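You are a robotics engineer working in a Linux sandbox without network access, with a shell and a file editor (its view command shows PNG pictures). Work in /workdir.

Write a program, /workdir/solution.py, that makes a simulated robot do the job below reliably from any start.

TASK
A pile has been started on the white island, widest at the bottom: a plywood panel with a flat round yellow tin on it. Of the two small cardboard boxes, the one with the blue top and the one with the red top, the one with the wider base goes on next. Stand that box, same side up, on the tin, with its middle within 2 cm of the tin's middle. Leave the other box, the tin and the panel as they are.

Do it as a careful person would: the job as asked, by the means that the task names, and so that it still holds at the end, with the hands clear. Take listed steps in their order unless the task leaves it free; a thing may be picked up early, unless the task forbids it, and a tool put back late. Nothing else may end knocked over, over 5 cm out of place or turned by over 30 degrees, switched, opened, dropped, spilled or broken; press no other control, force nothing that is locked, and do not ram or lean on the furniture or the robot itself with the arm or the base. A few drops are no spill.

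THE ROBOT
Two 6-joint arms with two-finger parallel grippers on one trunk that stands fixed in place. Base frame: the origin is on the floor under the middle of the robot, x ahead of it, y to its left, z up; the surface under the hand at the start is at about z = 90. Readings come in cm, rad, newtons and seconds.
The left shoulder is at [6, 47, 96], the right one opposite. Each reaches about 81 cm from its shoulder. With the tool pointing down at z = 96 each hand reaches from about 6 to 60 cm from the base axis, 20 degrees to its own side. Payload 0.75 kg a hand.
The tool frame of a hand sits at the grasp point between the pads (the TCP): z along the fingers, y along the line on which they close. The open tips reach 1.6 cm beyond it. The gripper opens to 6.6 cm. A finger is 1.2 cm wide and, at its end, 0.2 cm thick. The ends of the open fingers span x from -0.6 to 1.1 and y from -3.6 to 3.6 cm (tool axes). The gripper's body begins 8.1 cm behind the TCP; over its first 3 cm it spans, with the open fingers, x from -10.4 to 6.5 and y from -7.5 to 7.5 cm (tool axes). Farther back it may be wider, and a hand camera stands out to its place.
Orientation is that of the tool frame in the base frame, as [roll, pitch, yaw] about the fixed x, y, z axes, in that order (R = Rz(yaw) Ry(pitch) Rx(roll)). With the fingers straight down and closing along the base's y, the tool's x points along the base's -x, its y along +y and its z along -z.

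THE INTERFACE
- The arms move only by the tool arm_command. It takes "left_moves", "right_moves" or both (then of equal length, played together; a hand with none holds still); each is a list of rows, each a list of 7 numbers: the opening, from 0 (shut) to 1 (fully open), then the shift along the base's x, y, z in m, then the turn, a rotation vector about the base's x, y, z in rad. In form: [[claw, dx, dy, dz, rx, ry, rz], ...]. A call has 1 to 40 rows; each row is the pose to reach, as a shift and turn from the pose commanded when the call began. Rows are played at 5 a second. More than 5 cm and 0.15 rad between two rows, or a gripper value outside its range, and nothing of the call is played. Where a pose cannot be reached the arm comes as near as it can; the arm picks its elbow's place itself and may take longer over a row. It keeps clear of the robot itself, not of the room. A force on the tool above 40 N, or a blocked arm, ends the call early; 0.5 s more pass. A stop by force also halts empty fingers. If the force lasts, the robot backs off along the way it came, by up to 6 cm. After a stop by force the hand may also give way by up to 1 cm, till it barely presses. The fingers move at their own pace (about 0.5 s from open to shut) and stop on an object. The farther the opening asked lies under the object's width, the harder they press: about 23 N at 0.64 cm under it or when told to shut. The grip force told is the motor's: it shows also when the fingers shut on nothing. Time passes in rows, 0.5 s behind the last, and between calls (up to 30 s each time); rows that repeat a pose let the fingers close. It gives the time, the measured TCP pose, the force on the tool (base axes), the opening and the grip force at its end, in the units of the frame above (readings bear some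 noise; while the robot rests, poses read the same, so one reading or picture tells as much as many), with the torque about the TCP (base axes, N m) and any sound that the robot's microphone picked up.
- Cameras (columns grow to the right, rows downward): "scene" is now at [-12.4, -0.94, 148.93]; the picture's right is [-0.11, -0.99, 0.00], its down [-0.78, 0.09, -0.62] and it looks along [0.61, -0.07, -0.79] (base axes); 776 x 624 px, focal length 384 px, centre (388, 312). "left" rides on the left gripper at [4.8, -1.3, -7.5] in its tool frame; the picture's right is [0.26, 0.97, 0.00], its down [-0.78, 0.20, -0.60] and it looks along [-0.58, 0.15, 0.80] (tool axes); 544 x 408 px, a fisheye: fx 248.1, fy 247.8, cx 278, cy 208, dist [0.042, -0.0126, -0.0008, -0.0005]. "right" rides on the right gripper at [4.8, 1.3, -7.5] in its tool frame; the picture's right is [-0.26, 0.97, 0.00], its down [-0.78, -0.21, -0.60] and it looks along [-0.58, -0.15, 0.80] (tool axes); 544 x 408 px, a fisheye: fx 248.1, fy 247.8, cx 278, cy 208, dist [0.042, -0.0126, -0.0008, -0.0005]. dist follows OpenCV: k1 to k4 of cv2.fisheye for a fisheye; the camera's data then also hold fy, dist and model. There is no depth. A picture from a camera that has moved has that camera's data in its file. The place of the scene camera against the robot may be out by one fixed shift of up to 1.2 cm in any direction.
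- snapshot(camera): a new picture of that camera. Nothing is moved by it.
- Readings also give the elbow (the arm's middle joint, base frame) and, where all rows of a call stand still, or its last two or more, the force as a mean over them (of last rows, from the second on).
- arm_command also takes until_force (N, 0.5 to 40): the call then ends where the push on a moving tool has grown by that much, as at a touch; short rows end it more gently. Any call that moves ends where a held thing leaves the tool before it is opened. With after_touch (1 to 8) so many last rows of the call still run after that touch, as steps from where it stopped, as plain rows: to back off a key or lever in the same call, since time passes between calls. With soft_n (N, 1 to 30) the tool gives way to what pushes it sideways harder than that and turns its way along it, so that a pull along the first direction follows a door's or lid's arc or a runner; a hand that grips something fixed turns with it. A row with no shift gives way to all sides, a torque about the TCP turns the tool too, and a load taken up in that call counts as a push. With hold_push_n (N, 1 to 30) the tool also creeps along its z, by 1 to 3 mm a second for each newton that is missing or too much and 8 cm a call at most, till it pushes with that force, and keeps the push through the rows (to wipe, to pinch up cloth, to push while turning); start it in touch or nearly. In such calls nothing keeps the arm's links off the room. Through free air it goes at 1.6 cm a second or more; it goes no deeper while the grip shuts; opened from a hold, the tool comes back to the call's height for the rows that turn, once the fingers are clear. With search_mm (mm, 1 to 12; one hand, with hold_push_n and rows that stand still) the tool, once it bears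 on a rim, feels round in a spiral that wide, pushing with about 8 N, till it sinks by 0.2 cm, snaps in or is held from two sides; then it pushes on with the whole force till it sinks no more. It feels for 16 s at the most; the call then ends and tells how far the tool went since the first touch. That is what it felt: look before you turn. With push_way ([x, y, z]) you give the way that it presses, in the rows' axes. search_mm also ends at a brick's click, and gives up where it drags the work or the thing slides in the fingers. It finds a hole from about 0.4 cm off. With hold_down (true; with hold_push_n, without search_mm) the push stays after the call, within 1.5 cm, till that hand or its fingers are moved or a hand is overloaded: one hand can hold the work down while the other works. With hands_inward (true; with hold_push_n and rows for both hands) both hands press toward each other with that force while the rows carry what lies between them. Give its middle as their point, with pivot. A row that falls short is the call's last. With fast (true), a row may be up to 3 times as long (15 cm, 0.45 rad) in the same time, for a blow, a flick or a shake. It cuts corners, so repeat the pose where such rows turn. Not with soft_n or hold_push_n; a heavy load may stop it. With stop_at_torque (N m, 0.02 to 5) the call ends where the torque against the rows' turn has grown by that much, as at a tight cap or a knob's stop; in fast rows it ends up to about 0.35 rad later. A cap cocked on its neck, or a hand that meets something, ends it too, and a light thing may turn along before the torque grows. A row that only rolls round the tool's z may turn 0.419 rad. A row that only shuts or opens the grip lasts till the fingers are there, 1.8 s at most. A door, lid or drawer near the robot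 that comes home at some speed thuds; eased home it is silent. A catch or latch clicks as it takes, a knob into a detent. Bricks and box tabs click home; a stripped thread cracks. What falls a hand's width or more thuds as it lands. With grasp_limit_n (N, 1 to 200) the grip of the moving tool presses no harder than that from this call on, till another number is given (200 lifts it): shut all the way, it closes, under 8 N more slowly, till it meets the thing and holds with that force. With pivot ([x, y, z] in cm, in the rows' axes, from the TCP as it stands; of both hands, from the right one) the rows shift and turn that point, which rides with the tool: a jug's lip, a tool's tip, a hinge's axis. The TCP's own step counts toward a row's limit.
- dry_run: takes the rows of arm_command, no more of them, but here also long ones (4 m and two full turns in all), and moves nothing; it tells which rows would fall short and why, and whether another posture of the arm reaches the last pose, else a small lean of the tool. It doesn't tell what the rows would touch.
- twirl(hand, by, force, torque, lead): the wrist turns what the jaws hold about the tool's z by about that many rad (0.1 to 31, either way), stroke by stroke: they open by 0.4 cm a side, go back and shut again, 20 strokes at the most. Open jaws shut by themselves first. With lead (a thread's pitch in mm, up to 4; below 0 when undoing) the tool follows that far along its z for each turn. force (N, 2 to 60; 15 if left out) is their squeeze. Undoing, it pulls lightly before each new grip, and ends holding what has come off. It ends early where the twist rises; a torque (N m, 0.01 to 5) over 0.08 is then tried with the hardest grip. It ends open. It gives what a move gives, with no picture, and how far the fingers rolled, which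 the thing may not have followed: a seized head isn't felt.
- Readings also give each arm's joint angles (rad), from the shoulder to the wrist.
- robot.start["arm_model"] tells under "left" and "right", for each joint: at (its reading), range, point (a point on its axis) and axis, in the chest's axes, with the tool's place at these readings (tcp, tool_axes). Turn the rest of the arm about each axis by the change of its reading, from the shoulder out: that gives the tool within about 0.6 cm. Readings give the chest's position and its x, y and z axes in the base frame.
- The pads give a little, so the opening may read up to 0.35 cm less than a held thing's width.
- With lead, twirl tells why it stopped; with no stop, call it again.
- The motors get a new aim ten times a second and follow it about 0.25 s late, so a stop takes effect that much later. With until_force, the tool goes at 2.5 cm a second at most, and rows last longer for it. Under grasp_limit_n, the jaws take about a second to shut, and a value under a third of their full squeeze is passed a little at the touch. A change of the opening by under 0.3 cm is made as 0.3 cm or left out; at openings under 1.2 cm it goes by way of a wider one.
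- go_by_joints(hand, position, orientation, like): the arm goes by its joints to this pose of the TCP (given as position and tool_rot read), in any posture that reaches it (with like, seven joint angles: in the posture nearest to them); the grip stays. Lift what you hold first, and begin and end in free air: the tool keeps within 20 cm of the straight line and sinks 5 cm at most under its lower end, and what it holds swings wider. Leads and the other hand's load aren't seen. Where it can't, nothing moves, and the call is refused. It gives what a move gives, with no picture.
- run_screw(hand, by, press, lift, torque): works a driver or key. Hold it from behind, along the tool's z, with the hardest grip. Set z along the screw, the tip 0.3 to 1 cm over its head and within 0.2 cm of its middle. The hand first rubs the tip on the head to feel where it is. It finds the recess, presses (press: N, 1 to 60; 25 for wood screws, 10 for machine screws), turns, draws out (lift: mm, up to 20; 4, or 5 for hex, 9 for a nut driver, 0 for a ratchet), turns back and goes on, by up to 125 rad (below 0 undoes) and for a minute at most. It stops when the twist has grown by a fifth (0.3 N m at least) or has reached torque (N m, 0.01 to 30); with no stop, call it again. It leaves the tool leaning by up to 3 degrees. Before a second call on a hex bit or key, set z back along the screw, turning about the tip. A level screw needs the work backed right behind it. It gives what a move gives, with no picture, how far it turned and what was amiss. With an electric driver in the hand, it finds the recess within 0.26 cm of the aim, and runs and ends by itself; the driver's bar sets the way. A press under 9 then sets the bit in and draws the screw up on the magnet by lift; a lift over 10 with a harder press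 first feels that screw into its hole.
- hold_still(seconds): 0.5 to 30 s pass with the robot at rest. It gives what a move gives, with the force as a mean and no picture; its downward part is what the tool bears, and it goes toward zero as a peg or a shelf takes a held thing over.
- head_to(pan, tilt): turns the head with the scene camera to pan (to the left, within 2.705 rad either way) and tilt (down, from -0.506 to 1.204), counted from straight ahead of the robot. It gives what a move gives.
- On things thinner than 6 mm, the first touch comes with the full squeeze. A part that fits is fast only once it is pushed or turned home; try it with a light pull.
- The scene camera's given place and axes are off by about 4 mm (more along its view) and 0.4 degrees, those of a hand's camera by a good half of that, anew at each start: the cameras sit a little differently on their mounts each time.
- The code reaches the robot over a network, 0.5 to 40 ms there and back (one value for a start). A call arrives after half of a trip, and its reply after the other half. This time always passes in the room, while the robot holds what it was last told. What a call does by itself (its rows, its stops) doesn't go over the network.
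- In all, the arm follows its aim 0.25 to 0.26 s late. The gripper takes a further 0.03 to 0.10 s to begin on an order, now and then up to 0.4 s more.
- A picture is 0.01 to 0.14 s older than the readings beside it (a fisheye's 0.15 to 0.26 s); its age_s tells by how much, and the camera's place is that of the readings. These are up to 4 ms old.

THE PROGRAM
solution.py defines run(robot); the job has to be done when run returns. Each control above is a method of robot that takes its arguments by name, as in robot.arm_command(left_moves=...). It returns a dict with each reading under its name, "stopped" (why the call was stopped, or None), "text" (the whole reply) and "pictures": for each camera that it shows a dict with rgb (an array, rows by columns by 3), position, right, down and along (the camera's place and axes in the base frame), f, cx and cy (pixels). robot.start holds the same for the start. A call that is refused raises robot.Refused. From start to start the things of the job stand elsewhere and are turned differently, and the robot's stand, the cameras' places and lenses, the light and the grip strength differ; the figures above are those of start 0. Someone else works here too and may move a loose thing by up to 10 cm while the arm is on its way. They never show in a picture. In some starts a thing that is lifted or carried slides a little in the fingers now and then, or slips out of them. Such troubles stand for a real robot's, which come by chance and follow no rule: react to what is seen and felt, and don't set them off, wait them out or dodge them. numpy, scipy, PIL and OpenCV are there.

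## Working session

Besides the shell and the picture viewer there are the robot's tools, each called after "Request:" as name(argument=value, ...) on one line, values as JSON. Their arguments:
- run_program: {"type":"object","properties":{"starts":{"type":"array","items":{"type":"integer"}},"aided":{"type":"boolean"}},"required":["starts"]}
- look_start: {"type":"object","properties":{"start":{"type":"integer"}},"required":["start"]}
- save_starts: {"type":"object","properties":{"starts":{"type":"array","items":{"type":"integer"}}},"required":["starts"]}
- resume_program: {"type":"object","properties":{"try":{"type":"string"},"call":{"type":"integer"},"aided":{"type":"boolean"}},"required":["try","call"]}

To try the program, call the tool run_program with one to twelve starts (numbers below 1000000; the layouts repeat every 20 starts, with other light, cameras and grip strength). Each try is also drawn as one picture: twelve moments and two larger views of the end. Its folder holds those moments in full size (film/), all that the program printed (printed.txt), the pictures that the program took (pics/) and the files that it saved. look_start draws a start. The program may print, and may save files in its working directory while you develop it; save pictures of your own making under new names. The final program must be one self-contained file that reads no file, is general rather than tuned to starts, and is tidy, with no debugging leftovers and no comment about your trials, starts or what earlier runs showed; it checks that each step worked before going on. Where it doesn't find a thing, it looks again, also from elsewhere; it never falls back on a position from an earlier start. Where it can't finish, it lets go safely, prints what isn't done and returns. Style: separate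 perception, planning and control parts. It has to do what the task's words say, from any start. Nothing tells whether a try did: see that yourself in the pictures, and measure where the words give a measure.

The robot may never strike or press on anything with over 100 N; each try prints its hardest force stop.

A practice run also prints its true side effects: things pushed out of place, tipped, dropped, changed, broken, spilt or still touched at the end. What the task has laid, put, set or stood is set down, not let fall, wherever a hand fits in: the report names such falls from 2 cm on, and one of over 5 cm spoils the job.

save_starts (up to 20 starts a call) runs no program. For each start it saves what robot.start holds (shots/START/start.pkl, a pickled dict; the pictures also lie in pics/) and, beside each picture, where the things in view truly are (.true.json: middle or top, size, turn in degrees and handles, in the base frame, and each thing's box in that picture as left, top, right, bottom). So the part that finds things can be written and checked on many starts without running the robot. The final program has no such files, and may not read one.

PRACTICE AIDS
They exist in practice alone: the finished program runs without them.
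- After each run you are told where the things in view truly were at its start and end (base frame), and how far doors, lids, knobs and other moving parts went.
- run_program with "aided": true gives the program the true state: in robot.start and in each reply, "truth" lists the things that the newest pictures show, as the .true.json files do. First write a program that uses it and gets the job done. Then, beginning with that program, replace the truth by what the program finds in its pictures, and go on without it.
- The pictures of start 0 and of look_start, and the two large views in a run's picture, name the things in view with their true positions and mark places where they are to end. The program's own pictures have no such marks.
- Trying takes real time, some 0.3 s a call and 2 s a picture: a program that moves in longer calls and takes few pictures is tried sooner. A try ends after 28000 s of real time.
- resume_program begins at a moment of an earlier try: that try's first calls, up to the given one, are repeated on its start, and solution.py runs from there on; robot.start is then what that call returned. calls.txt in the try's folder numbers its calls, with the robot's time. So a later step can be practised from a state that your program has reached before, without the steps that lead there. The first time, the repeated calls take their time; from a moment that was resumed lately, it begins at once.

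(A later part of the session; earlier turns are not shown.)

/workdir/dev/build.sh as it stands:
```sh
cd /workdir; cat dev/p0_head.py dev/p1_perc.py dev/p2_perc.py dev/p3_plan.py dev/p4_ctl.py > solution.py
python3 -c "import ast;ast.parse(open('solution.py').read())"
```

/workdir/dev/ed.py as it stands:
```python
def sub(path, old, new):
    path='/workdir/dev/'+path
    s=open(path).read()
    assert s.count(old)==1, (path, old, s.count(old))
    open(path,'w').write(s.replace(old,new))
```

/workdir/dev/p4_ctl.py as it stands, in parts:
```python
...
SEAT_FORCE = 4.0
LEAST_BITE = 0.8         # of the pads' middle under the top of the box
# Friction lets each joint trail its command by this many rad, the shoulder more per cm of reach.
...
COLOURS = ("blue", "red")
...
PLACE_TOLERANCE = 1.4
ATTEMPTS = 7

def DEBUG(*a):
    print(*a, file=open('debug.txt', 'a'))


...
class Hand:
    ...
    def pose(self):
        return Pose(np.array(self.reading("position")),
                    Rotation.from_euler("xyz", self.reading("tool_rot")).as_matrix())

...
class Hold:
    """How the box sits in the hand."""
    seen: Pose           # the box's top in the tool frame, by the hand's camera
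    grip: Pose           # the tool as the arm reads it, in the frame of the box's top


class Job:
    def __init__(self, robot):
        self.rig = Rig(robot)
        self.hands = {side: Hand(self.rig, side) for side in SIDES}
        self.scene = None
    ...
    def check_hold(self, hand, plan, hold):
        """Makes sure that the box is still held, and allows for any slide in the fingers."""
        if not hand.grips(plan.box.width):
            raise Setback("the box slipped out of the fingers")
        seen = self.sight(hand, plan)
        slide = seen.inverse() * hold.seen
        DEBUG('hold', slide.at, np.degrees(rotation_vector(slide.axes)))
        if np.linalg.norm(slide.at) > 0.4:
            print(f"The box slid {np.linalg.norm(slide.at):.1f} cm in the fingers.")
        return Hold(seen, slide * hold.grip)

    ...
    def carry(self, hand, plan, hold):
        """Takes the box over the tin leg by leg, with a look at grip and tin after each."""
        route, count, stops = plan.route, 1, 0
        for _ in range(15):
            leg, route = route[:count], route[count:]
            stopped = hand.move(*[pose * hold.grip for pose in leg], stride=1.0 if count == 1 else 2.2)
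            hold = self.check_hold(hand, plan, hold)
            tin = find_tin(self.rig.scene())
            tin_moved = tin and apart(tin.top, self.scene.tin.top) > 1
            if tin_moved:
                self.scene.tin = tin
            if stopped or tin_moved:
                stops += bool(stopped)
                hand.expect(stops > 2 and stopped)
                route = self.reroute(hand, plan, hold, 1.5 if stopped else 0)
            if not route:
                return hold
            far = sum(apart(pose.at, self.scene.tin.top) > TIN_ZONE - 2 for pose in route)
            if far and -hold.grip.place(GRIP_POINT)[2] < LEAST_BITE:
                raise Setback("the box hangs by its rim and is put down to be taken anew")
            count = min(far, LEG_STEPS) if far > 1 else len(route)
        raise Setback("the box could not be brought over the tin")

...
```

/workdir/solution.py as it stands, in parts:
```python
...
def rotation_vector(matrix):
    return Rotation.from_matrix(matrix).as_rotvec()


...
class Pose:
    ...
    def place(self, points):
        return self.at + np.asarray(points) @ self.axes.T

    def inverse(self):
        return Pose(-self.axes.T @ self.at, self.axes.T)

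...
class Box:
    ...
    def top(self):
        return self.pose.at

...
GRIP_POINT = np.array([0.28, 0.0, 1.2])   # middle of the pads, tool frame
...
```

```bash
cd /workdir && cat dev/p3_plan.py; cat dev/tail.py dev/inject.py dev/prelude.py dev/stat.py
```

```text
# ------------------------------------------------------------------ planning

GRIP_POINT = np.array([0.28, 0.0, 1.2])   # middle of the pads, tool frame
TIP_POINT = np.array([-0.2, 0.0, 1.66])   # lowest corner of the leaning fingertips
MAX_OPENING = 6.6
TRAVEL_Z = 112.0
HOVER_RISE = 13.0
HIGH_ROAD = 12.0         # under the box where it can only go over things
CARRY_GAP = 1.8          # under the carried box
TIN_GAP = 2.5            # under the box as it comes over the tin
TIN_ZONE = 13.0          # within this distance of the tin the box is above its lid
WANTED_CLEARANCE = 4.0
TIGHT_CLEARANCE = 1.8
LEAST_CLEARANCE = 0.5
LEANS = np.radians([14, 20, 26, 32, 37, 42])
BEST_LEAN = np.radians(30)
TURNS = np.radians([0, -15, 15, -30, 30, -45, 45, -60, 60, -80, 80])

# Points on the outside of the open hand, tool frame.
HAND_POINTS = np.array(
    [[x, s * y, z] for s in (-1, 1) for x, y, z in
     ((0.3, 3.6, 1.6), (-1, 4.6, -1), (1.3, 4.6, -1), (-2, 5.8, -4), (2, 5.8, -4))]
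    + [[x, y, z] for x in (-3, 0, 3) for y in np.linspace(-7.5, 7.5, 7) for z in (-8.1, -11.1)]
    + [[x, y, z] for x in (-10.4, -7, 6.5) for y in (-2.5, 0, 2.5) for z in (-8.1, -11.1)]
    + [[x, y, z] for x in (-5, 5) for y in (-4, 4) for z in (-15, -19, -23)])


class Kinematics:
    """Joint-level model of one arm."""

    def __init__(self, model, chest):
        limits = np.array(model["range"], float)
        self.moving = limits[:, 1] > limits[:, 0]
        self.limits = limits[self.moving]
        self.rest = np.array(model["at"])[self.moving]
        self.points = chest.place(model["point"])[self.moving]
        axes = np.array(model["axis"])[self.moving] @ chest.axes.T
        self.axes = axes / np.linalg.norm(axes, axis=1, keepdims=True)
        self.tool = chest * Pose(np.array(model["tcp"]), np.array(model["tool_axes"]).T)
        self.shoulder = self.points[1]

    def forward(self, joints):
        """Tool pose and Jacobian; a radian counts as 20 cm."""
        turns = rotation(self.axes * (joints - self.rest)[:, None])
        link = Pose(np.zeros(3), np.eye(3))
        points, axes = [], []
        for point, axis, turn in zip(self.points, self.axes, turns):
            points.append(link.place(point))
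            axes.append(link.axes @ axis)
            link = link * Pose(point - turn @ point, turn)
        tool = link * self.tool
        return tool, np.hstack([np.cross(axes, tool.at - points), 20 * np.array(axes)]).T

    def solve(self, target, joints):
        """Joint angles for the target near the given ones, or None."""
        for _ in range(14):
            tool, jacobian = self.forward(joints)
            error = np.concatenate([target.at - tool.at, 20 * rotation_vector(target.axes @ tool.axes.T)])
            if np.linalg.norm(error) < 0.02:
                return joints
            step = jacobian.T @ np.linalg.solve(jacobian @ jacobian.T + 0.2 * np.eye(6), error)
            joints = np.clip(joints + step / max(1, abs(step).max() / 0.5),
                             self.limits[:, 0] + 0.06, self.limits[:, 1] - 0.06)
        return None

    def follow(self, poses, joints):
        """Joint angles at the end of a path and the worst strain on it, or None."""
        worst = 0.0
        for pose in poses:
            joints = self.solve(pose, joints)
            if joints is None:
                return None
            worst = max(worst, self.strain(joints))
        return joints, worst

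    def strain(self, joints):
        """Grows as the arm nears a joint limit or a stretched-out posture."""
        room = np.minimum(joints - self.limits[:, 0], self.limits[:, 1] - joints).min()
        freedom = np.linalg.svd(self.forward(joints)[1], compute_uv=False)[-1]
        return 3 * max(0, 1 - room / 0.4) ** 2 + 25 * max(0, 1 - freedom / 8) ** 2


class Clearance:
    """Distance to the nearest standing thing, as a mean over height maps."""

    def __init__(self, maps):
        levels = np.arange(0, 26, MAP_STEP)
        self.field = MAP_STEP * np.mean([ndimage.distance_transform_edt(levels >= heights[..., None])
                                         for heights in maps], axis=0)

    def of(self, points):
        cells = (points - [WORK_X[0], WORK_Y[0], TABLE_Z]) / MAP_STEP
        return ndimage.map_coordinates(self.field, np.moveaxis(cells, -1, 0), order=1, mode="nearest")

    def cost(self, poses, points, least=LEAST_CLEARANCE):
        """How closely these points, riding on each of the poses, pass by things."""
        placed = np.array([pose.place(points) for pose in poses])
        gaps = self.of(placed).min(axis=1)
        if gaps.min() < least or placed[..., 2].min() < TABLE_Z + 0.8:
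            return np.inf
        shortfall = np.maximum(WANTED_CLEARANCE - gaps, 0) ** 2 + 8 * np.maximum(TIGHT_CLEARANCE - gaps, 0) ** 2
        return 0.5 * shortfall.max() + shortfall.mean()


@dataclass
class Plan:
    side: str
    box: Box             # its x is the way that the fingers lean
    grasp: Pose          # the tool in the frame of the box's top
    approach: list       # poses of the tool, the last one well above the box
    route: list          # poses of the box's top, the last one over the tin
    cost: float

    def resembles(self, other):
        """Whether both take the box from one place, with one arm and from one end."""
        return (self.side == other.side and apart(self.box.top, other.box.top) < 2
                and np.cos(self.box.pose.yaw - other.box.pose.yaw) > 0)


def spaced(poses, stride, turn):
    """The path through these poses in even steps, without its start."""
    steps = []
    for start, end in zip(poses, poses[1:]):
        angle = np.linalg.norm(rotation_vector(end.axes @ start.axes.T))
        count = int(np.ceil(max(np.linalg.norm(end.at - start.at) / stride, angle / turn, 1)))
        steps += [start.toward(end, (k + 1) / count) for k in range(count)]
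    return steps


def leaning(lean):
    """Tool axes with the fingers pointing down and toward +x, the camera uppermost."""
    along = np.array([np.sin(lean), 0, -np.cos(lean)])
    upper = np.array([np.cos(lean), 0, np.sin(lean)])
    return np.column_stack([upper, np.cross(along, upper), along])


def grasp_pose(box, lean, back):
    """The tool across the box's short side, this far back from its middle, in the frame of its top."""
    axes = leaning(lean)
    return Pose(np.array([-back, 0, -min(0.45 * box.height, 2.4)]) - axes @ GRIP_POINT, axes)


def descent(box, grasp):
    """Poses of the tool from well above the box down to the grasp."""
    return [box.pose * grasp.shifted(rise * UP) for rise in np.linspace(HOVER_RISE, 0, 7)]


def at_height(pose, z):
    return pose.shifted((z - pose.at[2]) * UP)


def load_points(box, grasp):
    """Points on the hand and on the box in it, in the frame of the box's top."""
    rim = rectangle(box.length, box.width)
    rim = np.vstack([rim, edge_samples(rim, 3)[0]])
    return np.vstack([grasp.place(HAND_POINTS), rim, rim - box.height * UP])


def plan_approach(arm, joints, hover):
    """The tool's way at travel height to the hover pose, the joints there and the strain, or None.

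    The wrist turns the long way round if the short way runs into its limit.
    """
    here = arm.forward(joints)[0]
    halfway, near = (at_height(here.toward(hover, share), max(hover.at[2], TRAVEL_Z)) for share in (0.45, 0.85))
    last_part = [Pose(near.at, hover.axes), hover]
    for way in (last_part, [Pose(halfway.at, yawed(np.pi) @ halfway.axes), *last_part]):
        reached = arm.follow(spaced([here, *way], 10, 0.5), joints)
        if reached:
            return way, *reached
    return None


def carry_height(box):
    """Height of the box's top at which it clears boards and what it stood on."""
    return max(TABLE_Z + BOARD_HEIGHT + box.height, box.top[2]) + CARRY_GAP


def over_pile(pose, goal):
    """The pose, raised as it nears the tin."""
    beyond = max(apart(pose.at, goal.at) - TIN_ZONE, 0)
    return at_height(pose, max(pose.at[2], goal.at[2] - 0.5 * beyond))


def routes(start, low, goal, high):
    """Ways for the box's top from above its start to the goal, with what their length costs."""
    start = level_pose(*start.at, start.yaw)
    way = (goal.at - start.at) * [1, 1, 0]
    aside = np.cross(UP, way) / max(np.linalg.norm(way), 1e-6)
    for z, extra in ((low, 0), (high, 8)):
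        for offset in (0, -3, 3, -6, 6, -10, 10):
            for share, turned in ((0.05, 0.0), (0.05, 1.0), (0.35, 0.5), (0.35, 1.0)):
                via = Pose(start.at + share * way + offset * aside, start.toward(goal, turned).axes)
                corners = [at_height(pose, z) for pose in (start, via, goal)]
                path = corners[:1] + spaced(corners, 2.0, 0.12)
                length = sum(apart(a.at, b.at) for a, b in zip(corners, corners[1:]))
                yield [over_pile(pose, goal) for pose in path] + [goal], extra + 0.1 * (length + turned)


def plan_route(arm, joints, box, grasp, low, goal, clearance):
    """The cheapest route that the arm can follow and its cost, or None."""
    points = load_points(box, grasp)
    least = min(LEAST_CLEARANCE, 0.8 * clearance.of(box.pose.place(points)).min())
    rated = [(cost + clearance.cost(route, points, least), route)
             for route, cost in routes(box.pose, low, goal, max(low, TABLE_Z + HIGH_ROAD + box.height))]
    for cost, route in sorted(rated, key=lambda option: option[0])[:6]:
        if np.isfinite(cost) and arm.follow([pose * grasp for pose in route[::2] + route[-1:]], joints):
            return route, cost
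    return None


def goals(arm, joints, box, grasp, tin, clearance):
    """Poses over the tin from which the arm can set the box down, with their costs, cheapest first."""
    options = []
    for turn in TURNS:
        placed = Pose(tin.top + box.height * UP, yawed(box.pose.yaw + turn))
        tools = [(placed * grasp).shifted(rise * UP) for rise in (0, 5)]
        reached = arm.follow([(box.pose * grasp).toward(tools[0], 0.5), *tools], joints)
        if reached:
            hides_box = max(0, placed.axes[0, 0])
            cost = reached[1] + 0.6 * abs(turn) + 3 * hides_box + clearance.cost(tools, HAND_POINTS)
            options.append((cost, placed.shifted(TIN_GAP * UP)))
    return sorted((option for option in options if np.isfinite(option[0])), key=lambda option: option[0])


def drafts(side, arm, posture, box, tin, clearance):
    """Plans whose route is as yet only its goal, each with the joint angles at the grasp."""
    for lean in LEANS:
        grasps = [(3 * back, grasp_pose(box, lean, back)) for back in (0, 1)]
        cost, grasp = min(((cost + clearance.cost(descent(box, grasp), HAND_POINTS), grasp)
                           for cost, grasp in grasps), key=lambda option: option[0])
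        way_down = descent(box, grasp)
        came = np.isfinite(cost) and plan_approach(arm, posture, way_down[0])
        down = came and arm.follow(way_down[::3], came[1])
        if down:
            cost += 0.3 * came[2] + down[1] + 4 * abs(lean - BEST_LEAN)
            for more, goal in goals(arm, down[0], box, grasp, tin, clearance)[:2]:
                yield Plan(side, box, grasp, came[0], [goal], cost + more), down[0]


def plan_job(arms, postures, box, tin, clearance, failed):
    """Chooses the arm, the grasp and the route, shunning failed plans; None if there is no way."""
    options = [option for side, arm in arms.items() for turn in (0, np.pi)
               for option in drafts(side, arm, postures[side],
                                    replace(box, pose=box.pose * level_pose(0, 0, 0, turn)), tin, clearance)]
    for plan, _ in options:
        plan.cost += 2 * sum(plan.resembles(other) for other in failed) ** 2
    plans = []
    for plan, joints in sorted(options, key=lambda option: option[0].cost):
        found = plan_route(arms[plan.side], joints, plan.box, plan.grasp, carry_height(box),
                           plan.route[-1], clearance)
        if found:
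            plans.append(replace(plan, route=found[0], cost=plan.cost + found[1]))
        if len(plans) == 4:
            break
    return min(plans, key=lambda plan: plan.cost, default=None)



def _picture(self, camera):
    r = self.robot.snapshot(camera=camera)
    for t in r.get('truth', []):
        if 'screw' in t['name']: DEBUG('   truth', t['centre'], t['yaw'], t['tilt'], t['foot_top_z'])
    return r['pictures'][camera]
Rig.picture = _picture


_call = Rig.call
_state = {}
def _inject(self, name, **a):
    if not _state:
        rng = np.random.default_rng(int(abs(sum(self.robot.start['right_joint angles'])) * 1000) + SEED)
        _state['D'] = rng.uniform(*DRANGE)
        _state['tin'] = np.array([t['centre'] for t in self.robot.start['truth'] if 'wax' in t['name']][0])
    for side in SIDES:
        rows = a.get(side + '_moves')
        if name == 'arm_command' and rows and rows[0][0] == 0 and 'done' not in _state and len(rows) > 3:
            here = np.array(self.readings[side + '_position'])
            for k, r in enumerate(rows):
                if apart(here + 100 * np.array(r[1:4]), _state['tin']) < _state['D']:
                    _state['done'] = 1
                    rows = rows[:k] + [[1.0, *r[1:]] for r in rows[k:k + 2]]
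                    _call(self, name, **{side + '_moves': rows})
                    reply = _call(self, name, **{side + '_moves': [[1.0, 0, 0, 0, 0, 0, 0]] * 2 + [[0.0, 0, 0, 0, 0, 0, 0]] * 4})
                    t = [t for t in self.robot.snapshot(camera='scene')['truth'] if 'screw' in t['name']]
                    print('INJECT D %.1f' % _state['D'], [(round(float(apart(np.array(k['centre']), _state['tin'])), 1), k['tilt'], k['foot_top_z']) for k in t])
                    return {**reply, 'stopped': 'injected'}
    return _call(self, name, **a)
Rig.call = _inject


def run(robot):
    """Practice only: first turn the box in place by a random angle, then do the job afresh."""
    np.set_printoptions(precision=2, suppress=True, linewidth=200)
    rng = np.random.default_rng(int(abs(sum(robot.start['right_joint angles'])) * 1000) + SEED)
    job = Job(robot)
    for _ in range(3):
        try:
            job.survey(); sc = job.scene
            plan = plan_job({s: h.arm for s, h in job.hands.items()}, {s: h.joints for s, h in job.hands.items()}, sc.box, sc.tin, sc.clearance, [])
            hand = job.hands[plan.side]
            try:
                hold = job.pick(hand, plan)
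                up = plan.box.pose.shifted(2.5 * UP); pts = load_points(plan.box, plan.grasp)
                for _ in range(300):
                    goal = level_pose(*(up.at + [*rng.uniform(-8, 8, 2), 0]), up.yaw + rng.choice([-1, 1]) * np.radians(rng.uniform(25, 110)))
                    path = spaced([up, goal], 2, .12)
                    if apart(goal.at, sc.tin.top) < 19 or abs(goal.at[1] + 12) > 10 or goal.at[0] < 8 or apart(goal.at, np.array([37.8, sc.tin.top[1] - 12, 0])) < 14: continue
                    r = hand.arm.follow([p * hold.grip for p in [up] + path], hand.joints)
                    if r and r[1] < 5 and sc.clearance.cost(path, pts) < 8: break
                else: path = []
                hand.go(*[p * hold.grip for p in [up] + path])
            finally:
                job.let_go(hand)
            break
        except Setback as e: print('prelude', e)
    hand.park()
    job.scene, job.handled, job.failed, job.askew = None, False, [], None
    for h in job.hands.values(): h.skew, h.droop = np.eye(3), .5
    DEBUG('SETBACK PRELUDE-END')
    print('result', job.finish())
import sys,re,glob
for d in sorted(glob.glob(f'runs/{sys.argv[1]}_*')):
    L=open(d+'/debug.txt').read().splitlines()
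    F=max(sum(float(x)**2 for x in m.group(1).split(','))**.5 for l in L for m in [re.search(r' F \[(.*?)\]',l)] if m)
    out=[]; tr=None; ns=0; ac=[]
    for l in L:
        if 'truth' in l: tr=l
        if l.startswith('sight'):
            ns+=1; a=[float(x) for x in l.split()[1:4]]
            if a[2]<2.9: ac.append(abs(a[1]))
        if l.startswith('plan'): out.append(' '.join(l[5:].split()))
        if l.startswith('miss'):
            z=re.search(r'\[([\d.]+), [\d.]+\]$',tr or '')
            out.append('z%s%s'%(z.group(1) if z else '', '(blind)' if 'None' in l else ''))
        if l.startswith('touched'): out.append(l[8:])
        if l.startswith('SETBACK'): out.append('SB:'+l[8:40])
        if 'stopped' in l and l.startswith('move'): out.append('STOP:'+l.split('):')[-1][:25])
    print(d[9:],'F%.0f'%F,'n%d'%ns,'ac%.2f'%max(ac,default=0),*out,sep=' | ')
```

```bash
cd /workdir && cat runs/016_start149/printed.txt; grep -v '^move\|^sight\|^found' runs/016_start149/debug.txt | cut -c1-220
```

```text
The blue box has the wider base: 8.5 x 6.1 cm against 7.1 x 4.6 cm.
Setback: the box hangs by its rim and is put down to be taken anew.
Setback: the box hangs by its rim and is put down to be taken anew.
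Setback: the box slipped out of the fingers.
Setback: the box hangs by its rim and is put down to be taken anew.
The box slid 0.6 cm in the fingers.
INJECT D 4.0 [(7.2, 26, [91.2, 98.3])]
Setback: the box slipped out of the fingers.
Setback: the box does not stand as it seemed to.
The box slid 0.5 cm in the fingers.
Done: the box stands on the tin, 0.3 cm from its middle.
   truth [18.2, -7.9, 92.5] -45.0 0 [90.0, 95.0]
survey [18.67 -8.13 95.1 ] yaw 135 [8.46 6.05 5.1 ] other [ 6.07  7.03 98.3 ] tin [25.22 15.63 93.2 ] True
plan right [135.24  42.    90.24] cost 5.5 z 98.9
   truth [18.2, -7.9, 92.5] -45.0 0 [90.0, 95.0]
unmoved [0.   0.02 0.01]
   truth [18.2, -7.9, 92.5] -45.0 0 [90.0, 95.0]
   truth [18.2, -7.9, 92.5] -45.0 0 [90.0, 95.0]
   truth [18.2, -7.9, 92.5] -45.0 0 [90.0, 95.0]
   truth [18.2, -7.9, 92.5] -45.0 0 [90.0, 95.0]
   truth [18.2, -7.9, 92.5] -45.0 0 [90.0, 95.0]
   truth [18.2, -7.9, 92.5] -45.0 0 [90.0, 95.0]
   truth [18.4, -7.8, 92.5] -45.0 0 [90.0, 95.0]
   truth [18.6, -7.5, 96.1] -46.0 0 [93.5, 98.6]
hold [-0.01  0.    0.01] [-0.08 -0.09 -0.03]
   truth [18.6, -7.5, 96.1] -46.0 0 [93.5, 98.6]
SETBACK the box hangs by its rim and is put down to be taken anew
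   truth [18.2, -7.5, 92.5] -46.0 0 [90.0, 95.0]
survey [18.63 -7.75 95.1 ] yaw 134 [8.46 6.05 5.1 ] other [ 6.07  7.02 98.3 ] tin [25.22 15.62 93.2 ] True
plan right [134.43  42.    89.43] cost 7.4 z 98.9
   truth [18.2, -7.5, 92.5] -46.0 0 [90.0, 95.0]
unmoved [0.   0.02 0.01]
   truth [18.2, -7.5, 92.5] -46.0 0 [90.0, 95.0]
   truth [18.2, -7.5, 92.5] -46.0 0 [90.0, 95.0]
   truth [18.2, -7.5, 92.5] -46.0 0 [90.0, 95.0]
   truth [18.2, -7.5, 92.5] -46.0 0 [90.0, 95.0]
   truth [18.2, -7.5, 92.5] -46.0 0 [90.0, 95.0]
   truth [18.2, -7.5, 92.5] -46.0 0 [90.0, 95.0]
   truth [18.2, -7.5, 92.5] -46.0 0 [90.0, 95.0]
   truth [18.4, -7.4, 92.5] -46.0 0 [90.0, 95.0]
   truth [18.3, -7.4, 95.8] -47.0 1 [93.3, 98.4]
hold [-0.01 -0.    0.01] [ 0.07  0.04 -0.03]
   truth [18.3, -7.4, 95.8] -47.0 1 [93.3, 98.4]
SETBACK the box hangs by its rim and is put down to be taken anew
   truth [18.2, -7.4, 92.5] -47.0 0 [90.0, 95.0]
survey [18.59 -7.56 95.1 ] yaw 133 [8.46 6.05 5.1 ] other [ 6.07  7.04 98.3 ] tin [25.22 15.62 93.2 ] True
plan left [-46.51  20.   -31.51] cost 11.7 z 98.9
   truth [18.2, -7.4, 92.5] -47.0 0 [90.0, 95.0]
unmoved [0.02 0.01 0.  ]
   truth [18.2, -7.4, 92.5] -47.0 0 [90.0, 95.0]
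   truth [18.2, -7.4, 92.5] -47.0 0 [90.0, 95.0]
   truth [18.2, -7.4, 92.5] -47.0 0 [90.0, 95.0]
   truth [18.2, -7.4, 92.5] -47.0 0 [90.0, 95.0]
   truth [18.2, -7.4, 92.5] -47.0 0 [90.0, 95.0]
   truth [18.2, -7.4, 92.5] -47.0 0 [90.0, 95.0]
   truth [18.2, -7.4, 92.5] -47.0 0 [90.0, 95.0]
SETBACK the box slipped out of the fingers
   truth [17.8, -7.2, 92.5] -45.0 0 [90.0, 95.0]
survey [18.21 -7.41 95.1 ] yaw 135 [8.46 6.05 5.1 ] other [ 6.07  7.03 98.3 ] tin [25.22 15.62 93.2 ] True
plan right [135.01  42.    90.01] cost 13.4 z 98.9
   truth [17.8, -7.2, 92.5] -45.0 0 [90.0, 95.0]
unmoved [0.01 0.   0.01]
   truth [17.8, -7.2, 92.5] -45.0 0 [90.0, 95.0]
   truth [17.8, -7.2, 92.5] -45.0 0 [90.0, 95.0]
   truth [17.8, -7.2, 92.5] -45.0 0 [90.0, 95.0]
   truth [17.8, -7.2, 92.5] -45.0 0 [90.0, 95.0]
   truth [17.8, -7.2, 92.5] -45.0 0 [90.0, 95.0]
   truth [17.8, -7.2, 92.5] -45.0 0 [90.0, 95.0]
   truth [17.9, -7.1, 92.5] -45.0 0 [90.0, 95.0]
   truth [18.0, -7.2, 95.8] -47.0 0 [93.2, 98.3]
hold [-0.01 -0.    0.  ] [ 0.19 -0.1   0.03]
   truth [18.0, -7.2, 95.8] -47.0 0 [93.2, 98.3]
SETBACK the box hangs by its rim and is put down to be taken anew
   truth [17.8, -7.3, 92.5] -46.0 0 [90.0, 95.0]
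survey [18.25 -7.53 95.1 ] yaw 134 [8.46 6.05 5.1 ] other [ 6.11  7.04 98.2 ] tin [25.22 15.62 93.2 ] True
plan left [-45.56  20.   -45.56] cost 14.0 z 98.9
   truth [17.8, -7.3, 92.5] -46.0 0 [90.0, 95.0]
unmoved [0.02 0.02 0.01]
   truth [17.8, -7.3, 92.5] -46.0 0 [90.0, 95.0]
   truth [17.8, -7.3, 92.5] -46.0 0 [90.0, 95.0]
   truth [17.8, -7.3, 92.5] -46.0 0 [90.0, 95.0]
   truth [17.8, -7.3, 92.5] -46.0 0 [90.0, 95.0]
   truth [17.8, -7.3, 92.5] -46.0 0 [90.0, 95.0]
   truth [17.8, -7.3, 92.5] -46.0 0 [90.0, 95.0]
   truth [17.8, -7.4, 92.5] -46.0 0 [90.0, 95.0]
   truth [17.2, -7.2, 96.5] -44.0 1 [93.9, 99.0]
hold [ 0.02 -0.01  0.62] [0.15 0.52 0.38]
   truth [17.2, -7.2, 96.5] -44.0 1 [93.9, 99.0]
   truth [23.0, 3.9, 99.4] -43.0 1 [96.8, 101.9]
hold [-0.   -0.01  0.02] [ 0.82 -0.03  0.05]
   truth [23.0, 3.9, 99.3] -43.0 1 [96.8, 101.9]
SETBACK the box slipped out of the fingers
   truth [22.7, 8.7, 94.8] -41.0 26 [91.2, 98.3]
   truth [22.7, 8.7, 94.8] -41.0 26 [91.2, 98.3]
survey [23.93  8.2  95.1 ] yaw 139 [8.46 6.05 5.1 ] other [ 6.08  7.03 98.3 ] tin [25.29 15.67 93.2 ] False
plan left [139.4  14.  139.4] cost 3.9 z 100.8
   truth [22.7, 8.7, 94.8] -41.0 26 [91.2, 98.3]
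unmoved [0.]
   truth [22.7, 8.7, 94.8] -41.0 26 [91.2, 98.3]
SETBACK the box does not stand as it seemed to
   truth [22.7, 8.7, 94.8] -41.0 26 [91.2, 98.3]
survey [23.93  8.2  95.1 ] yaw 137 [8.46 6.05 5.1 ] other [ 6.07  7.02 98.3 ] tin [25.24 15.67 93.2 ] False
plan right [137.46  42.    92.46] cost 4.7 z 100.8
   truth [22.7, 8.7, 94.8] -41.0 26 [91.2, 98.3]
unmoved [0.02 0.  ]
   truth [22.7, 8.7, 94.8] -41.0 26 [91.2, 98.3]
   truth [22.7, 8.7, 94.8] -41.0 26 [91.2, 98.3]
   truth [22.7, 8.7, 94.8] -41.0 26 [91.2, 98.3]
   truth [22.7, 8.7, 94.8] -41.0 26 [91.2, 98.3]
   truth [22.7, 8.7, 94.8] -41.0 26 [91.2, 98.3]
   truth [22.7, 8.7, 94.8] -40.0 26 [91.2, 98.3]
   truth [22.6, 8.6, 94.7] -39.0 25 [91.2, 98.3]
   truth [24.3, 8.8, 96.9] -48.0 1 [94.3, 99.5]
hold [ 0.01 -0.04  0.46] [0.91 0.48 0.52]
   truth [24.3, 8.8, 96.9] -48.0 1 [94.3, 99.5]
   truth [24.4, 16.2, 98.6] -90.0 7 [95.6, 101.7]
hold [ 0.02  0.02 -0.02] [-0.37  0.16 -0.03]
   truth [24.4, 16.2, 98.6] -90.0 7 [95.6, 101.7]
   truth [24.4, 16.2, 98.6] -90.0 7 [95.6, 101.7]
miss arm [ 24.91  15.75 100.31] scene [ 25.74  16.57 100.31] tin [25.24 15.67 93.2 ]
   truth [23.7, 15.2, 95.9] -90.0 5 [93.0, 98.9]
hold [-0.05 -0.01 -0.01] [ 0.69 -1.85  0.12]
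touched True gap -0.68
   truth [23.7, 15.2, 95.9] -90.0 5 [93.0, 98.9]
miss arm [24.23 14.9  97.62] scene [24.23 15.21 98.3 ] tin [25.24 15.67 93.2 ]
   truth [24.6, 15.8, 95.9] -91.0 4 [93.1, 98.6]
hold [-0.1  -0.   -0.02] [ 0.18 -3.04  0.23]
touched True gap -0.69
   truth [24.6, 15.8, 95.9] -91.0 4 [93.1, 98.6]
miss arm [25.19 15.65 97.61] scene [25.17 15.92 98.3 ] tin [25.24 15.67 93.2 ]
   truth [24.6, 15.8, 95.6] -91.0 0 [93.1, 98.1]
survey [25.09 15.89 98.3 ] yaw 89 [8.46 6.05 5.1 ] other [ 6.07  7.03 98.3 ] tin [25.24 15.67 93.2 ] True
```

```bash
cd /workdir && grep -v '^found\|truth' runs/016_start149/debug.txt | cut -c1-200 | sed -n 1,32p; grep -l "hangs by" runs/*/printed.txt
```

```text
move right 14 at [ 20.11 -35.08 117.51] err [ 0.06 -0.1   0.5 ] dq [ -8.   4. -21.   2.  13.  -8.] F [7.2, 7.4, 9.1] w 6.59 0.1 t 3.6 
move left 9 at [ 19.94  34.84 117.54] err [-0.02 -0.16  0.52] dq [  1.   9. -25.   6.  15.   4.] F [7.6, -6.6, 9.5] w 6.59 0.1 t 5.9 
survey [18.67 -8.13 95.1 ] yaw 135 [8.46 6.05 5.1 ] other [ 6.07  7.03 98.3 ] tin [25.22 15.63 93.2 ] True
plan right [135.24  42.    90.24] cost 5.5 z 98.9
move right 14 at [ 19.2   -9.01 105.97] err [-0.25 -0.15 -0.47] dq [ 10.  -8.  18. -15. -16.  15.] F [1.9, 0.1, 7.1] w 6.59 0.0 t 13.2 
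unmoved [0.   0.02 0.01]
sight 0.29 -0.16 11.09 [ 2.15  7.97 -3.57] box by arm [18.66 -8.7  96.34] skew [-5.97 -3.99  0.  ]
move right 5 at [ 19.19  -9.44 100.76] err [-0.15 -0.07 -0.03] dq [ 1. -5. 10.  5. -5.  4.] F [0.2, 1.5, 6.0] w 6.59 0.0 t 15.3 
sight -0.11 0.72 5.82 [ 1.5  -0.64  0.98] box by arm [18.84 -8.17 96.54] skew [-6.4  -3.08  0.  ]
move right 6 at [19.66 -8.76 98.73] err [0.04 0.09 0.08] dq [  2.   5. -12.  -7.   8.   7.] F [2.8, 0.0, 6.3] w 6.59 0.0 t 17.1 
sight 0.05 -0.04 3.87 [0.34 0.71 0.71] box by arm [18.92 -8.15 96.43] skew [-6.99 -3.33  0.  ]
move right 5 at [19.85 -8.86 97.11] err [ 0.19 -0.03 -0.08] dq [-5.  5. -2.  3.  3. -8.] F [0.9, 2.4, 6.1] w 6.59 0.1 t 18.8 
sight -0.14 0.04 2.28 [-0.26 -0.01  0.38] box by arm [19.05 -8.03 96.42] skew [-6.96 -3.45  0.  ]
move right 5 at [19.64 -8.72 95.61] err [-0.04  0.01 -0.  ] dq [ 1. -2.  4.  3. -5. -6.] F [2.3, -0.8, 6.3] w 6.59 0.1 t 20.4 
sight 0.05 0.19 0.62 [-0.32 -3.16  0.17] box by arm [19.06 -7.89 96.64] skew [-4.75 -1.19  0.  ]
move right 3 at [19.87 -8.67 95.02] err [-0.02 -0.06  0.  ] dq [  2.  -1.  -3. -10.   2.  10.] F [-7.1, -11.1, 0.2] w 6.59 0.0 t 21.6 
sight -0.14 -0.10 0.11 [-0.17  0.7   0.15] box by arm [18.97 -7.95 96.49] skew [-4.65 -1.67  0.  ]
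move right 5 at [19.9  -8.58 95.02] err [0.12 0.09 0.03] dq [ 0.  0. -2.  0. -5.  3.] F [-7.8, -10.4, 0.8] w 5.9 12.3 t 23.6 
move right 5 at [19.97 -8.55 98.58] err [ 0.06  0.06 -0.31] dq [-1. 14. -8. -3.  8.  1.] F [0.2, 0.0, -12.3] w 5.9 11.8 t 25.2 
hold [-0.01  0.    0.01] [-0.08 -0.09 -0.03]
move right 3 at [19.82 -8.57 98.19] err [-0.22 -0.02  0.11] dq [ 4. -5.  3.  0.  0. -3.] F [1.5, -0.3, 4.5] w 5.9 12.5 t 26.6 
move right 9 at [19.77 -8.49 96.81] err [ 0.    0.03 -1.36] dq [  0.  21.  23.  16. -28. -38.] F [1.6, 1.0, 3.7] w 5.9 11.9 t 28.9 
move right 9 at [19.77 -8.5  95.48] err [-0.07  0.02 -1.33] dq [  2.  21.  21.  14. -27. -35.] F [1.7, -0.1, 4.2] w 5.9 12.1 t 31.3 
move right 9 at [19.75 -8.38 95.02] err [ 0.06  0.15 -0.43] dq [ -2.   9.  10.  21. -15. -26.] F [0.3, -2.4, 3.6] w 5.9 11.9 t 33.6 
move right 9 at [19.75 -8.38 95.02] err [-0.04 -0.05 -0.05] dq [0. 0. 2. 0. 0. 0.] F [0.0, -1.9, 7.3] w 5.9 11.7 t 35.9 
move right 5 at [19.76 -8.37 94.97] err [ 0.03  0.02 -0.01] dq [ 0.  0.  0.  0. -2.  5.] F [0.8, -0.1, 5.0] w 6.59 0.0 t 37.6 
SETBACK the box hangs by its rim and is put down to be taken anew
move right 6 at [19.79 -8.37 98.95] err [ 0.02  0.01 -1.  ] dq [ 2. 21.  4. -4. -6. -2.] F [0.0, 1.6, -9.3] w 6.59 0.0 t 39.4 
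move right 3 at [ 19.82  -8.28 100.24] err [0.08 0.13 0.26] dq [  1.  -0. -10.  -4.   4.   6.] F [2.2, 3.9, -7.6] w 6.59 0.0 t 40.5 
move right 6 at [ 19.91  -8.16 112.06] err [0.09 0.08 0.01] dq [-0.  5. -7. -1.  3.  3.] F [0.0, 1.1, -8.4] w 6.59 0.1 t 42.2 
move right 14 at [ 19.93 -35.1  117.48] err [-0.07 -0.09  0.49] dq [-24.  11. -25.  23.  27. -27.] F [6.1, 8.2, 8.6] w 6.59 0.1 t 45.5 
survey [18.63 -7.75 95.1 ] yaw 134 [8.46 6.05 5.1 ] other [ 6.07  7.02 98.3 ] tin [25.22 15.62 93.2 ] True
runs/013_start110/printed.txt
runs/013_start129/printed.txt
runs/014_start118/printed.txt
runs/016_start149/printed.txt
```

```bash
cd /workdir/dev && python3 - <<'E'
from ed import sub
sub('p4_ctl.py', "            if far and -hold.grip.place(GRIP_POINT)[2] < LEAST_BITE:", "            if far and hold.bite < LEAST_BITE:")
sub('p4_ctl.py', """    grip: Pose           # the tool as the arm reads it, in the frame of the box's top
""", """    grip: Pose           # the tool as the arm reads it, in the frame of the box's top

    @property
    def bite(self):
        \"\"\"How far the middle of the pads lies under the box's top.\"\"\"
        return -self.seen.inverse().place(GRIP_POINT)[2]
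""")
sub('p4_ctl.py', "LEAST_BITE = 0.8         # of the pads' middle under the top of the box", "LEAST_BITE = 0.8")
sub('p4_ctl.py', "ATTEMPTS = 7", "ATTEMPTS = 14")
sub('p4_ctl.py', "DEBUG('hold', slide.at, np.degrees(rotation_vector(slide.axes)))", "DEBUG('hold', slide.at, np.degrees(rotation_vector(slide.axes)), 'bite %.2f' % Hold(seen, None).bite)")
E
cd /workdir && cat > dev/blind.py <<'E'


_further = Job.further_views
_find_box, _find_tin = find_box, find_tin
_skip = {'n': 0}
def _survey_wrap(orig):
    def survey(self):
        first = self.scene is None
        _skip['n'] = SKIP if first else 0
        return orig(self)
    return survey
Job.survey = _survey_wrap(Job.survey)
def further(self):
    for view in _further(self):
        _skip['n'] -= 1
        DEBUG('view', view.pose.at, 'skip', _skip['n'], [(b and np.array([*b.top, b.length, b.width, b.height])) for b in (_find_box(view, c) for c in COLOURS)], _find_tin(view))
        yield view
Job.further_views = further
def find_box(view, colour):
    return None if _skip['n'] > 0 else _find_box(view, colour)
E
sh dev/build.sh && cat dev/tail.py dev/blind.py >> solution.py && echo "SKIP=3" >> solution.py
```

```text
(no output)
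```

Request:
run_program(starts=[200,203,208,211], aided=true)

```text
start 200: the program ran to its end; ended at 88 s after 65 calls; force stops 0; side effects: none; picture: runs/017_start200/film.png
truly, at the start (base frame, cm): 16 mm screw box middle [15.0, -11.7, 92.5], turned -45.0 degrees; wax tin middle [24.7, 8.5, 92.2], turned -135.0 degrees; staple gun lever middle [45.9, -21.0, 103.0], turned to -0.0 degrees (shut 0.0, open 22.0); plywood back middle [24.7, 8.5, 90.6], turned -43.0 degrees; staple gun middle [44.9, -20.1, 95.5], turned -132.0 degrees; moisture meter switch middle [33.1, 21.8, 94.1], turned to 0.0 degrees (shut 0.0, open 90.0); plywood cleat middle [37.8, -3.9, 90.9], turned -138.0 degrees; moisture meter middle [35.9, 19.3, 91.4], turned -132.0 degrees; cover cap box middle [5.7, 0.0, 94.2], turned -135.0 degrees; clamp carton middle [51.1, 31.8, 95.5], turned -60.0 degrees; oak rail middle [64.0, -39.2, 90.9], turned -47.0 degrees
truly, at the end (base frame, cm): 16 mm screw box middle [23.4, 8.3, 95.6], turned -89.0 degrees; wax tin middle [24.8, 8.5, 92.2], turned -135.0 degrees; moisture meter switch middle [33.1, 21.8, 94.1], turned to 0.0 degrees (shut 0.0, open 90.0); staple gun lever middle [45.9, -21.0, 103.0], turned to -0.0 degrees (shut 0.0, open 22.0); moisture meter middle [35.9, 19.3, 91.4], turned -132.0 degrees; staple gun middle [44.9, -20.1, 95.5], turned -132.0 degrees; plywood back middle [24.7, 8.5, 90.6], turned -43.0 degrees; clamp carton middle [51.1, 31.8, 95.5], turned -60.0 degrees; cover cap box middle [5.7, 0.0, 94.2], turned -135.0 degrees; plywood cleat middle [37.8, -3.9, 90.9], turned -138.0 degrees
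truly, parts that move: staple gun lever turns from 0 (shut) to 22 (open) degrees: -0 at the start, -0 to -0 on the way, -0 at the end; moisture meter switch turns from 0 (shut) to 90 (open) degrees: 0 at the start, 0 to 0 on the way, 0 at the end
The blue box has the wider base: 8.9 x 6.4 cm against 8.1 x 5.1 cm.
Setback: something has been moved.
Setback: the box is not where it was seen.
Done: the box stands on the tin, 0.2 cm from its middle.

start 203: the program ran to its end; ended at 64 s after 53 calls; force stops 0; side effects: none; picture: runs/017_start203/film.png
truly, at the start (base frame, cm): 16 mm screw box middle [6.9, -12.1, 92.5], turned -45.0 degrees; wax tin middle [28.3, 12.0, 92.2], turned -135.0 degrees; plywood back middle [28.3, 12.0, 90.6], turned -43.0 degrees; moisture meter switch middle [36.7, 25.3, 94.1], turned to 0.0 degrees (shut 0.0, open 90.0); staple gun lever middle [49.4, -17.5, 103.0], turned to -0.0 degrees (shut 0.0, open 22.0); moisture meter middle [39.4, 22.8, 91.4], turned -132.0 degrees; cover cap box middle [9.2, 3.5, 94.2], turned -135.0 degrees; staple gun middle [48.4, -16.6, 95.5], turned -132.0 degrees; plywood cleat middle [41.4, -0.4, 90.9], turned -138.0 degrees; clamp carton middle [54.6, 35.3, 95.5], turned -60.0 degrees
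truly, at the end (base frame, cm): 16 mm screw box middle [27.3, 11.9, 95.6], turned -93.0 degrees; wax tin middle [28.3, 12.0, 92.2], turned -135.0 degrees; moisture meter switch middle [36.7, 25.3, 94.1], turned to 0.0 degrees (shut 0.0, open 90.0); moisture meter middle [39.4, 22.8, 91.4], turned -132.0 degrees; plywood back middle [28.3, 12.0, 90.6], turned -43.0 degrees; staple gun lever middle [49.4, -17.5, 103.0], turned to -0.0 degrees (shut 0.0, open 22.0); cover cap box middle [9.2, 3.5, 94.2], turned -135.0 degrees; staple gun middle [48.4, -16.6, 95.5], turned -132.0 degrees; clamp carton middle [54.6, 35.3, 95.5], turned -60.0 degrees
truly, parts that move: moisture meter switch turns from 0 (shut) to 90 (open) degrees: 0 at the start, 0 to 0 on the way, 0 at the end; staple gun lever turns from 0 (shut) to 22 (open) degrees: -0 at the start, -0 to -0 on the way, -0 at the end
The blue box has the wider base: 8.2 x 6.0 cm against 6.2 x 4.0 cm.
Done: the box stands on the tin, 0.3 cm from its middle.

start 208: the program ran to its end; ended at 67 s after 49 calls; force stops 0; side effects: none; picture: runs/017_start208/film.png
truly, at the start (base frame, cm): 16 mm screw box middle [24.7, -6.8, 92.5], turned -45.0 degrees; wax tin middle [24.7, 15.6, 92.2], turned -135.0 degrees; moisture meter switch middle [33.1, 28.9, 94.1], turned to 0.0 degrees (shut 0.0, open 90.0); staple gun lever middle [45.9, -14.0, 103.0], turned to -0.0 degrees (shut 0.0, open 22.0); plywood back middle [24.7, 15.6, 90.6], turned -43.0 degrees; moisture meter middle [35.9, 26.4, 91.4], turned -132.0 degrees; staple gun middle [44.9, -13.1, 95.5], turned -132.0 degrees; plywood cleat middle [37.8, 3.2, 90.9], turned -138.0 degrees; cover cap box middle [5.7, 7.1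, 94.2], turned -135.0 degrees; clamp carton middle [51.1, 38.8, 95.5], turned -60.0 degrees; cordless drill middle [72.1, 7.0, 99.6], turned 41.0 degrees; drill trigger middle [72.8, 6.2, 101.8], slid to -0.0 (shut 0.0, open 1.2)
truly, at the end (base frame, cm): 16 mm screw box middle [24.7, -6.8, 92.5], turned -45.0 degrees; wax tin middle [24.7, 15.6, 92.2], turned -135.0 degrees; moisture meter switch middle [33.1, 28.9, 94.1], turned to 0.0 degrees (shut 0.0, open 90.0); moisture meter middle [35.9, 26.4, 91.4], turned -132.0 degrees; plywood back middle [24.7, 15.6, 90.6], turned -43.0 degrees; staple gun lever middle [45.9, -14.0, 103.0], turned to -0.0 degrees (shut 0.0, open 22.0); clamp carton middle [51.1, 38.8, 95.5], turned -60.0 degrees; cover cap box middle [5.7, 7.1, 94.2], turned -135.0 degrees; staple gun middle [44.9, -13.1, 95.5], turned -132.0 degrees
truly, parts that move: moisture meter switch turns from 0 (shut) to 90 (open) degrees: 0 at the start, 0 to 0 on the way, 0 at the end; staple gun lever turns from 0 (shut) to 22 (open) degrees: -0 at the start, -0 to -0 on the way, -0 at the end; drill trigger slides from 0 (shut) to 12 (open) mm: -0 at the start, -0 to -0 on the way, -0 at the end
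The blue box has the wider base: 9.5 x 6.7 cm against 7.8 x 4.9 cm.
Setback: something has been moved.
Setback: neither arm has a free way from the box to the tin.
Setback: neither arm has a free way from the box to the tin.
Setback: neither arm has a free way from the box to the tin.
Setback: neither arm has a free way from the box to the tin.
Setback: neither arm has a free way from the box to the tin.
Setback: neither arm has a free way from the box to the tin.
Setback: neither arm has a free way from the box to the tin.
Setback: neither arm has a free way from the box to the tin.
Setback: neither arm has a free way from the box to the tin.
Setback: neither arm has a free way from the box to the tin.
Setback: neither arm has a free way from the box to the tin.
Setback: neither arm has a free way from the box to the tin.
Setback: neither arm has a free way from the box to the tin.
Not done: the wider box does not stand in the middle of the tin.

start 211: the program ran to its end; ended at 88 s after 68 calls; force stops 0; side effects: none; picture: runs/017_start211/film.png
truly, at the start (base frame, cm): 16 mm screw box middle [13.6, -17.3, 92.5], turned -45.0 degrees; wax tin middle [31.8, 8.5, 92.2], turned -135.0 degrees; plywood back middle [31.8, 8.5, 90.6], turned -43.0 degrees; staple gun lever middle [52.9, -21.0, 103.0], turned to -0.0 degrees (shut 0.0, open 22.0); cover cap box middle [12.7, 0.0, 94.2], turned -135.0 degrees; staple gun middle [51.9, -20.1, 95.5], turned -132.0 degrees; moisture meter switch middle [40.2, 21.8, 94.1], turned to 0.0 degrees (shut 0.0, open 90.0); plywood cleat middle [44.9, -3.9, 90.9], turned -138.0 degrees; moisture meter middle [43.0, 19.3, 91.4], turned -132.0 degrees; clamp carton middle [58.1, 31.8, 95.5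], turned -60.0 degrees
truly, at the end (base frame, cm): 16 mm screw box middle [31.1, 8.5, 95.6], turned -94.0 degrees; wax tin middle [31.8, 8.5, 92.2], turned -135.0 degrees; moisture meter switch middle [40.2, 21.8, 94.1], turned to 0.0 degrees (shut 0.0, open 90.0); moisture meter middle [43.0, 19.3, 91.4], turned -132.0 degrees; staple gun lever middle [52.9, -21.0, 103.0], turned to -0.0 degrees (shut 0.0, open 22.0); plywood back middle [31.8, 8.5, 90.6], turned -43.0 degrees; staple gun middle [51.9, -20.1, 95.5], turned -132.0 degrees; cover cap box middle [12.7, 0.0, 94.2], turned -135.0 degrees
truly, parts that move: staple gun lever turns from 0 (shut) to 22 (open) degrees: -0 at the start, -0 to -0 on the way, -0 at the end; moisture meter switch turns from 0 (shut) to 90 (open) degrees: 0 at the start, 0 to 0 on the way, 0 at the end
The blue box has the wider base: 8.6 x 6.2 cm against 8.5 x 5.4 cm.
Setback: something has been moved.
Done: the box stands on the tin, 0.2 cm from its middle.
```

```bash
cd /workdir && for s in 200 203 208 211; do echo == $s; grep '^view\|^survey\|^unmoved\|SETBACK' runs/017_start$s/debug.txt | cut -c1-260 | head -9; done
```

```text
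== 200
view [-12.84  -2.86 148.96] skip 2 [array([ 15.25, -12.31,  95.  ,   8.47,   6.05,   5.  ]), array([ 5.89, -0.55, 98.2 ,  7.04,  4.55,  8.2 ])] Tin(top=array([24.89,  8.02, 93.2 ]), radius=np.float64(4.059423497849596))
view [-14.6    2.23 147.1 ] skip 1 [array([ 15.53, -11.89,  94.9 ,   8.47,   6.04,   4.9 ]), array([ 6.27, -0.19, 98.  ,  7.06,  4.58,  8.  ])] Tin(top=array([25.12,  8.43, 93.2 ]), radius=np.float64(4.051197705713297))
view [ 20.81  -6.46 123.68] skip 0 [array([ 15.27, -14.39,  93.  ,   8.91,   6.43,   3.  ]), array([ 4.48, -1.04, 93.2 ,  8.09,  5.08,  3.2 ])] Tin(top=array([25.53,  4.91, 93.2 ]), radius=np.float64(3.760170682339732))
survey [ 15.27 -14.39  93.  ] yaw 133 [8.91 6.43 3.  ] other [ 4.48 -1.04 93.2 ] tin [25.05  8.22 93.2 ] True
unmoved [0.02 2.2  3.61]
SETBACK something has been moved
survey [ 16.49 -12.55  93.  ] yaw 135 [8.91 6.43 3.  ] other [ 6.16 -0.39 98.  ] tin [25.06  8.21 93.2 ] True
unmoved [0. 0. 0.]
SETBACK the box is not where it was seen
== 203
view [-12.85  -2.89 148.95] skip 2 [array([  7.94, -11.98,  95.2 ,   8.4 ,   5.96,   5.2 ]), array([10.56,  3.76, 98.  ,  7.11,  4.49,  8.  ])] Tin(top=array([29.66, 12.37, 93.2 ]), radius=np.float64(3.9952190589777796))
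view [-14.58   2.24 147.11] skip 1 [array([  7.29, -11.52,  95.2 ,   8.31,   5.95,   5.2 ]), array([ 9.98,  4.03, 98.  ,  7.05,  4.47,  8.  ])] Tin(top=array([28.89, 12.61, 93.2 ]), radius=np.float64(3.9357124652967026))
view [ 20.88  -6.01 124.7 ] skip 0 [array([  7.85, -11.6 ,  93.6 ,   8.24,   6.03,   3.6 ]), array([11.58,  3.  , 99.3 ,  6.24,  3.98,  9.3 ])] Tin(top=array([29.74, 10.77, 93.2 ]), radius=np.float64(3.8741745927409723))
survey [  7.85 -11.6   93.6 ] yaw 132 [8.24 6.03 3.6 ] other [11.58  3.   99.3 ] tin [29.33 12.56 93.2 ] True
unmoved [0.04 0.58]
survey [29.48 12.77 96.8 ] yaw 87 [8.24 6.03 3.6 ] other [10.3   3.95 98.  ] tin [29.33 12.56 93.2 ] True
== 208
view [-12.84  -2.87 148.96] skip 2 [array([25.46, -7.53, 94.9 ,  8.58,  6.1 ,  4.9 ]), array([ 6.  ,  6.53, 98.2 ,  7.12,  4.56,  8.2 ])] Tin(top=array([25.21, 15.03, 93.2 ]), radius=np.float64(4.066444618989776))
view [-14.59   2.23 147.11] skip 1 [array([25.82, -7.3 , 94.9 ,  8.58,  6.1 ,  4.9 ]), array([ 6.42,  6.76, 98.1 ,  7.15,  4.58,  8.1 ])] Tin(top=array([25.63, 15.35, 93.2 ]), radius=np.float64(4.057401887887248))
view [ 20.69  -6.25 123.86] skip 0 [array([24.16, -5.67, 92.  ,  9.46,  6.73,  2.  ]), None] Tin(top=array([23.7 , 17.87, 93.2 ]), radius=np.float64(4.433984012050682))
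view [ 21.19   6.1  123.73] skip -1 [array([23.44, -7.99, 94.8 ,  8.73,  6.27,  4.8 ]), array([ 3.67,  7.39, 97.1 ,  7.76,  4.89,  7.1 ])] Tin(top=array([24.28, 14.58, 93.2 ]), radius=np.float64(4.004439973666408))
survey [24.16 -5.67 92.  ] yaw 135 [9.46 6.73 2.  ] other [ 3.67  7.39 97.1 ] tin [25.45 15.16 93.2 ] True
unmoved [0.02 4.22 3.02]
SETBACK something has been moved
survey [27.79 -7.85 92.  ] yaw 135 [9.46 6.73 2.  ] other [ 6.24  6.63 98.1 ] tin [25.46 15.18 93.2 ] True
SETBACK neither arm has a free way from the box to the tin
== 211
view [-12.84  -2.88 148.96] skip 2 [array([ 13.73, -17.63,  95.1 ,   8.58,   6.11,   5.1 ]), array([13.1 , -0.12, 98.2 ,  7.16,  4.62,  8.2 ])] Tin(top=array([32.35,  8.53, 93.2 ]), radius=np.float64(4.077452013672792))
view [-14.6    2.23 147.1 ] skip 1 [array([ 13.88, -17.86,  95.1 ,   8.58,   6.09,   5.1 ]), array([13.31, -0.4 , 98.2 ,  7.17,  4.61,  8.2 ])] Tin(top=array([32.5 ,  8.29, 93.2 ]), radius=np.float64(4.076889866093299))
view [ 20.7   -6.39 123.52] skip 0 [array([ 14.82, -18.95,  94.3 ,   8.62,   6.16,   4.3 ]), array([11.26, -0.5 , 92.  ,  8.51,  5.42,  2.  ])] Tin(top=array([31.23,  7.51, 93.2 ]), radius=np.float64(3.893233397138467))
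survey [ 14.82 -18.95  94.3 ] yaw 138 [8.62 6.16 4.3 ] other [11.26 -0.5  92.  ] tin [32.42  8.39 93.2 ] True
unmoved [0.   1.12 5.22]
SETBACK something has been moved
survey [ 14.19 -18.05  94.3 ] yaw 135 [8.62 6.16 4.3 ] other [13.17 -0.29 98.2 ] tin [32.42  8.39 93.2 ] True
unmoved [0.   0.02 0.  ]
survey [32.38  8.57 97.5 ] yaw 86 [8.62 6.16 4.3 ] other [13.18 -0.28 98.2 ] tin [32.42  8.39 93.2 ] True
```

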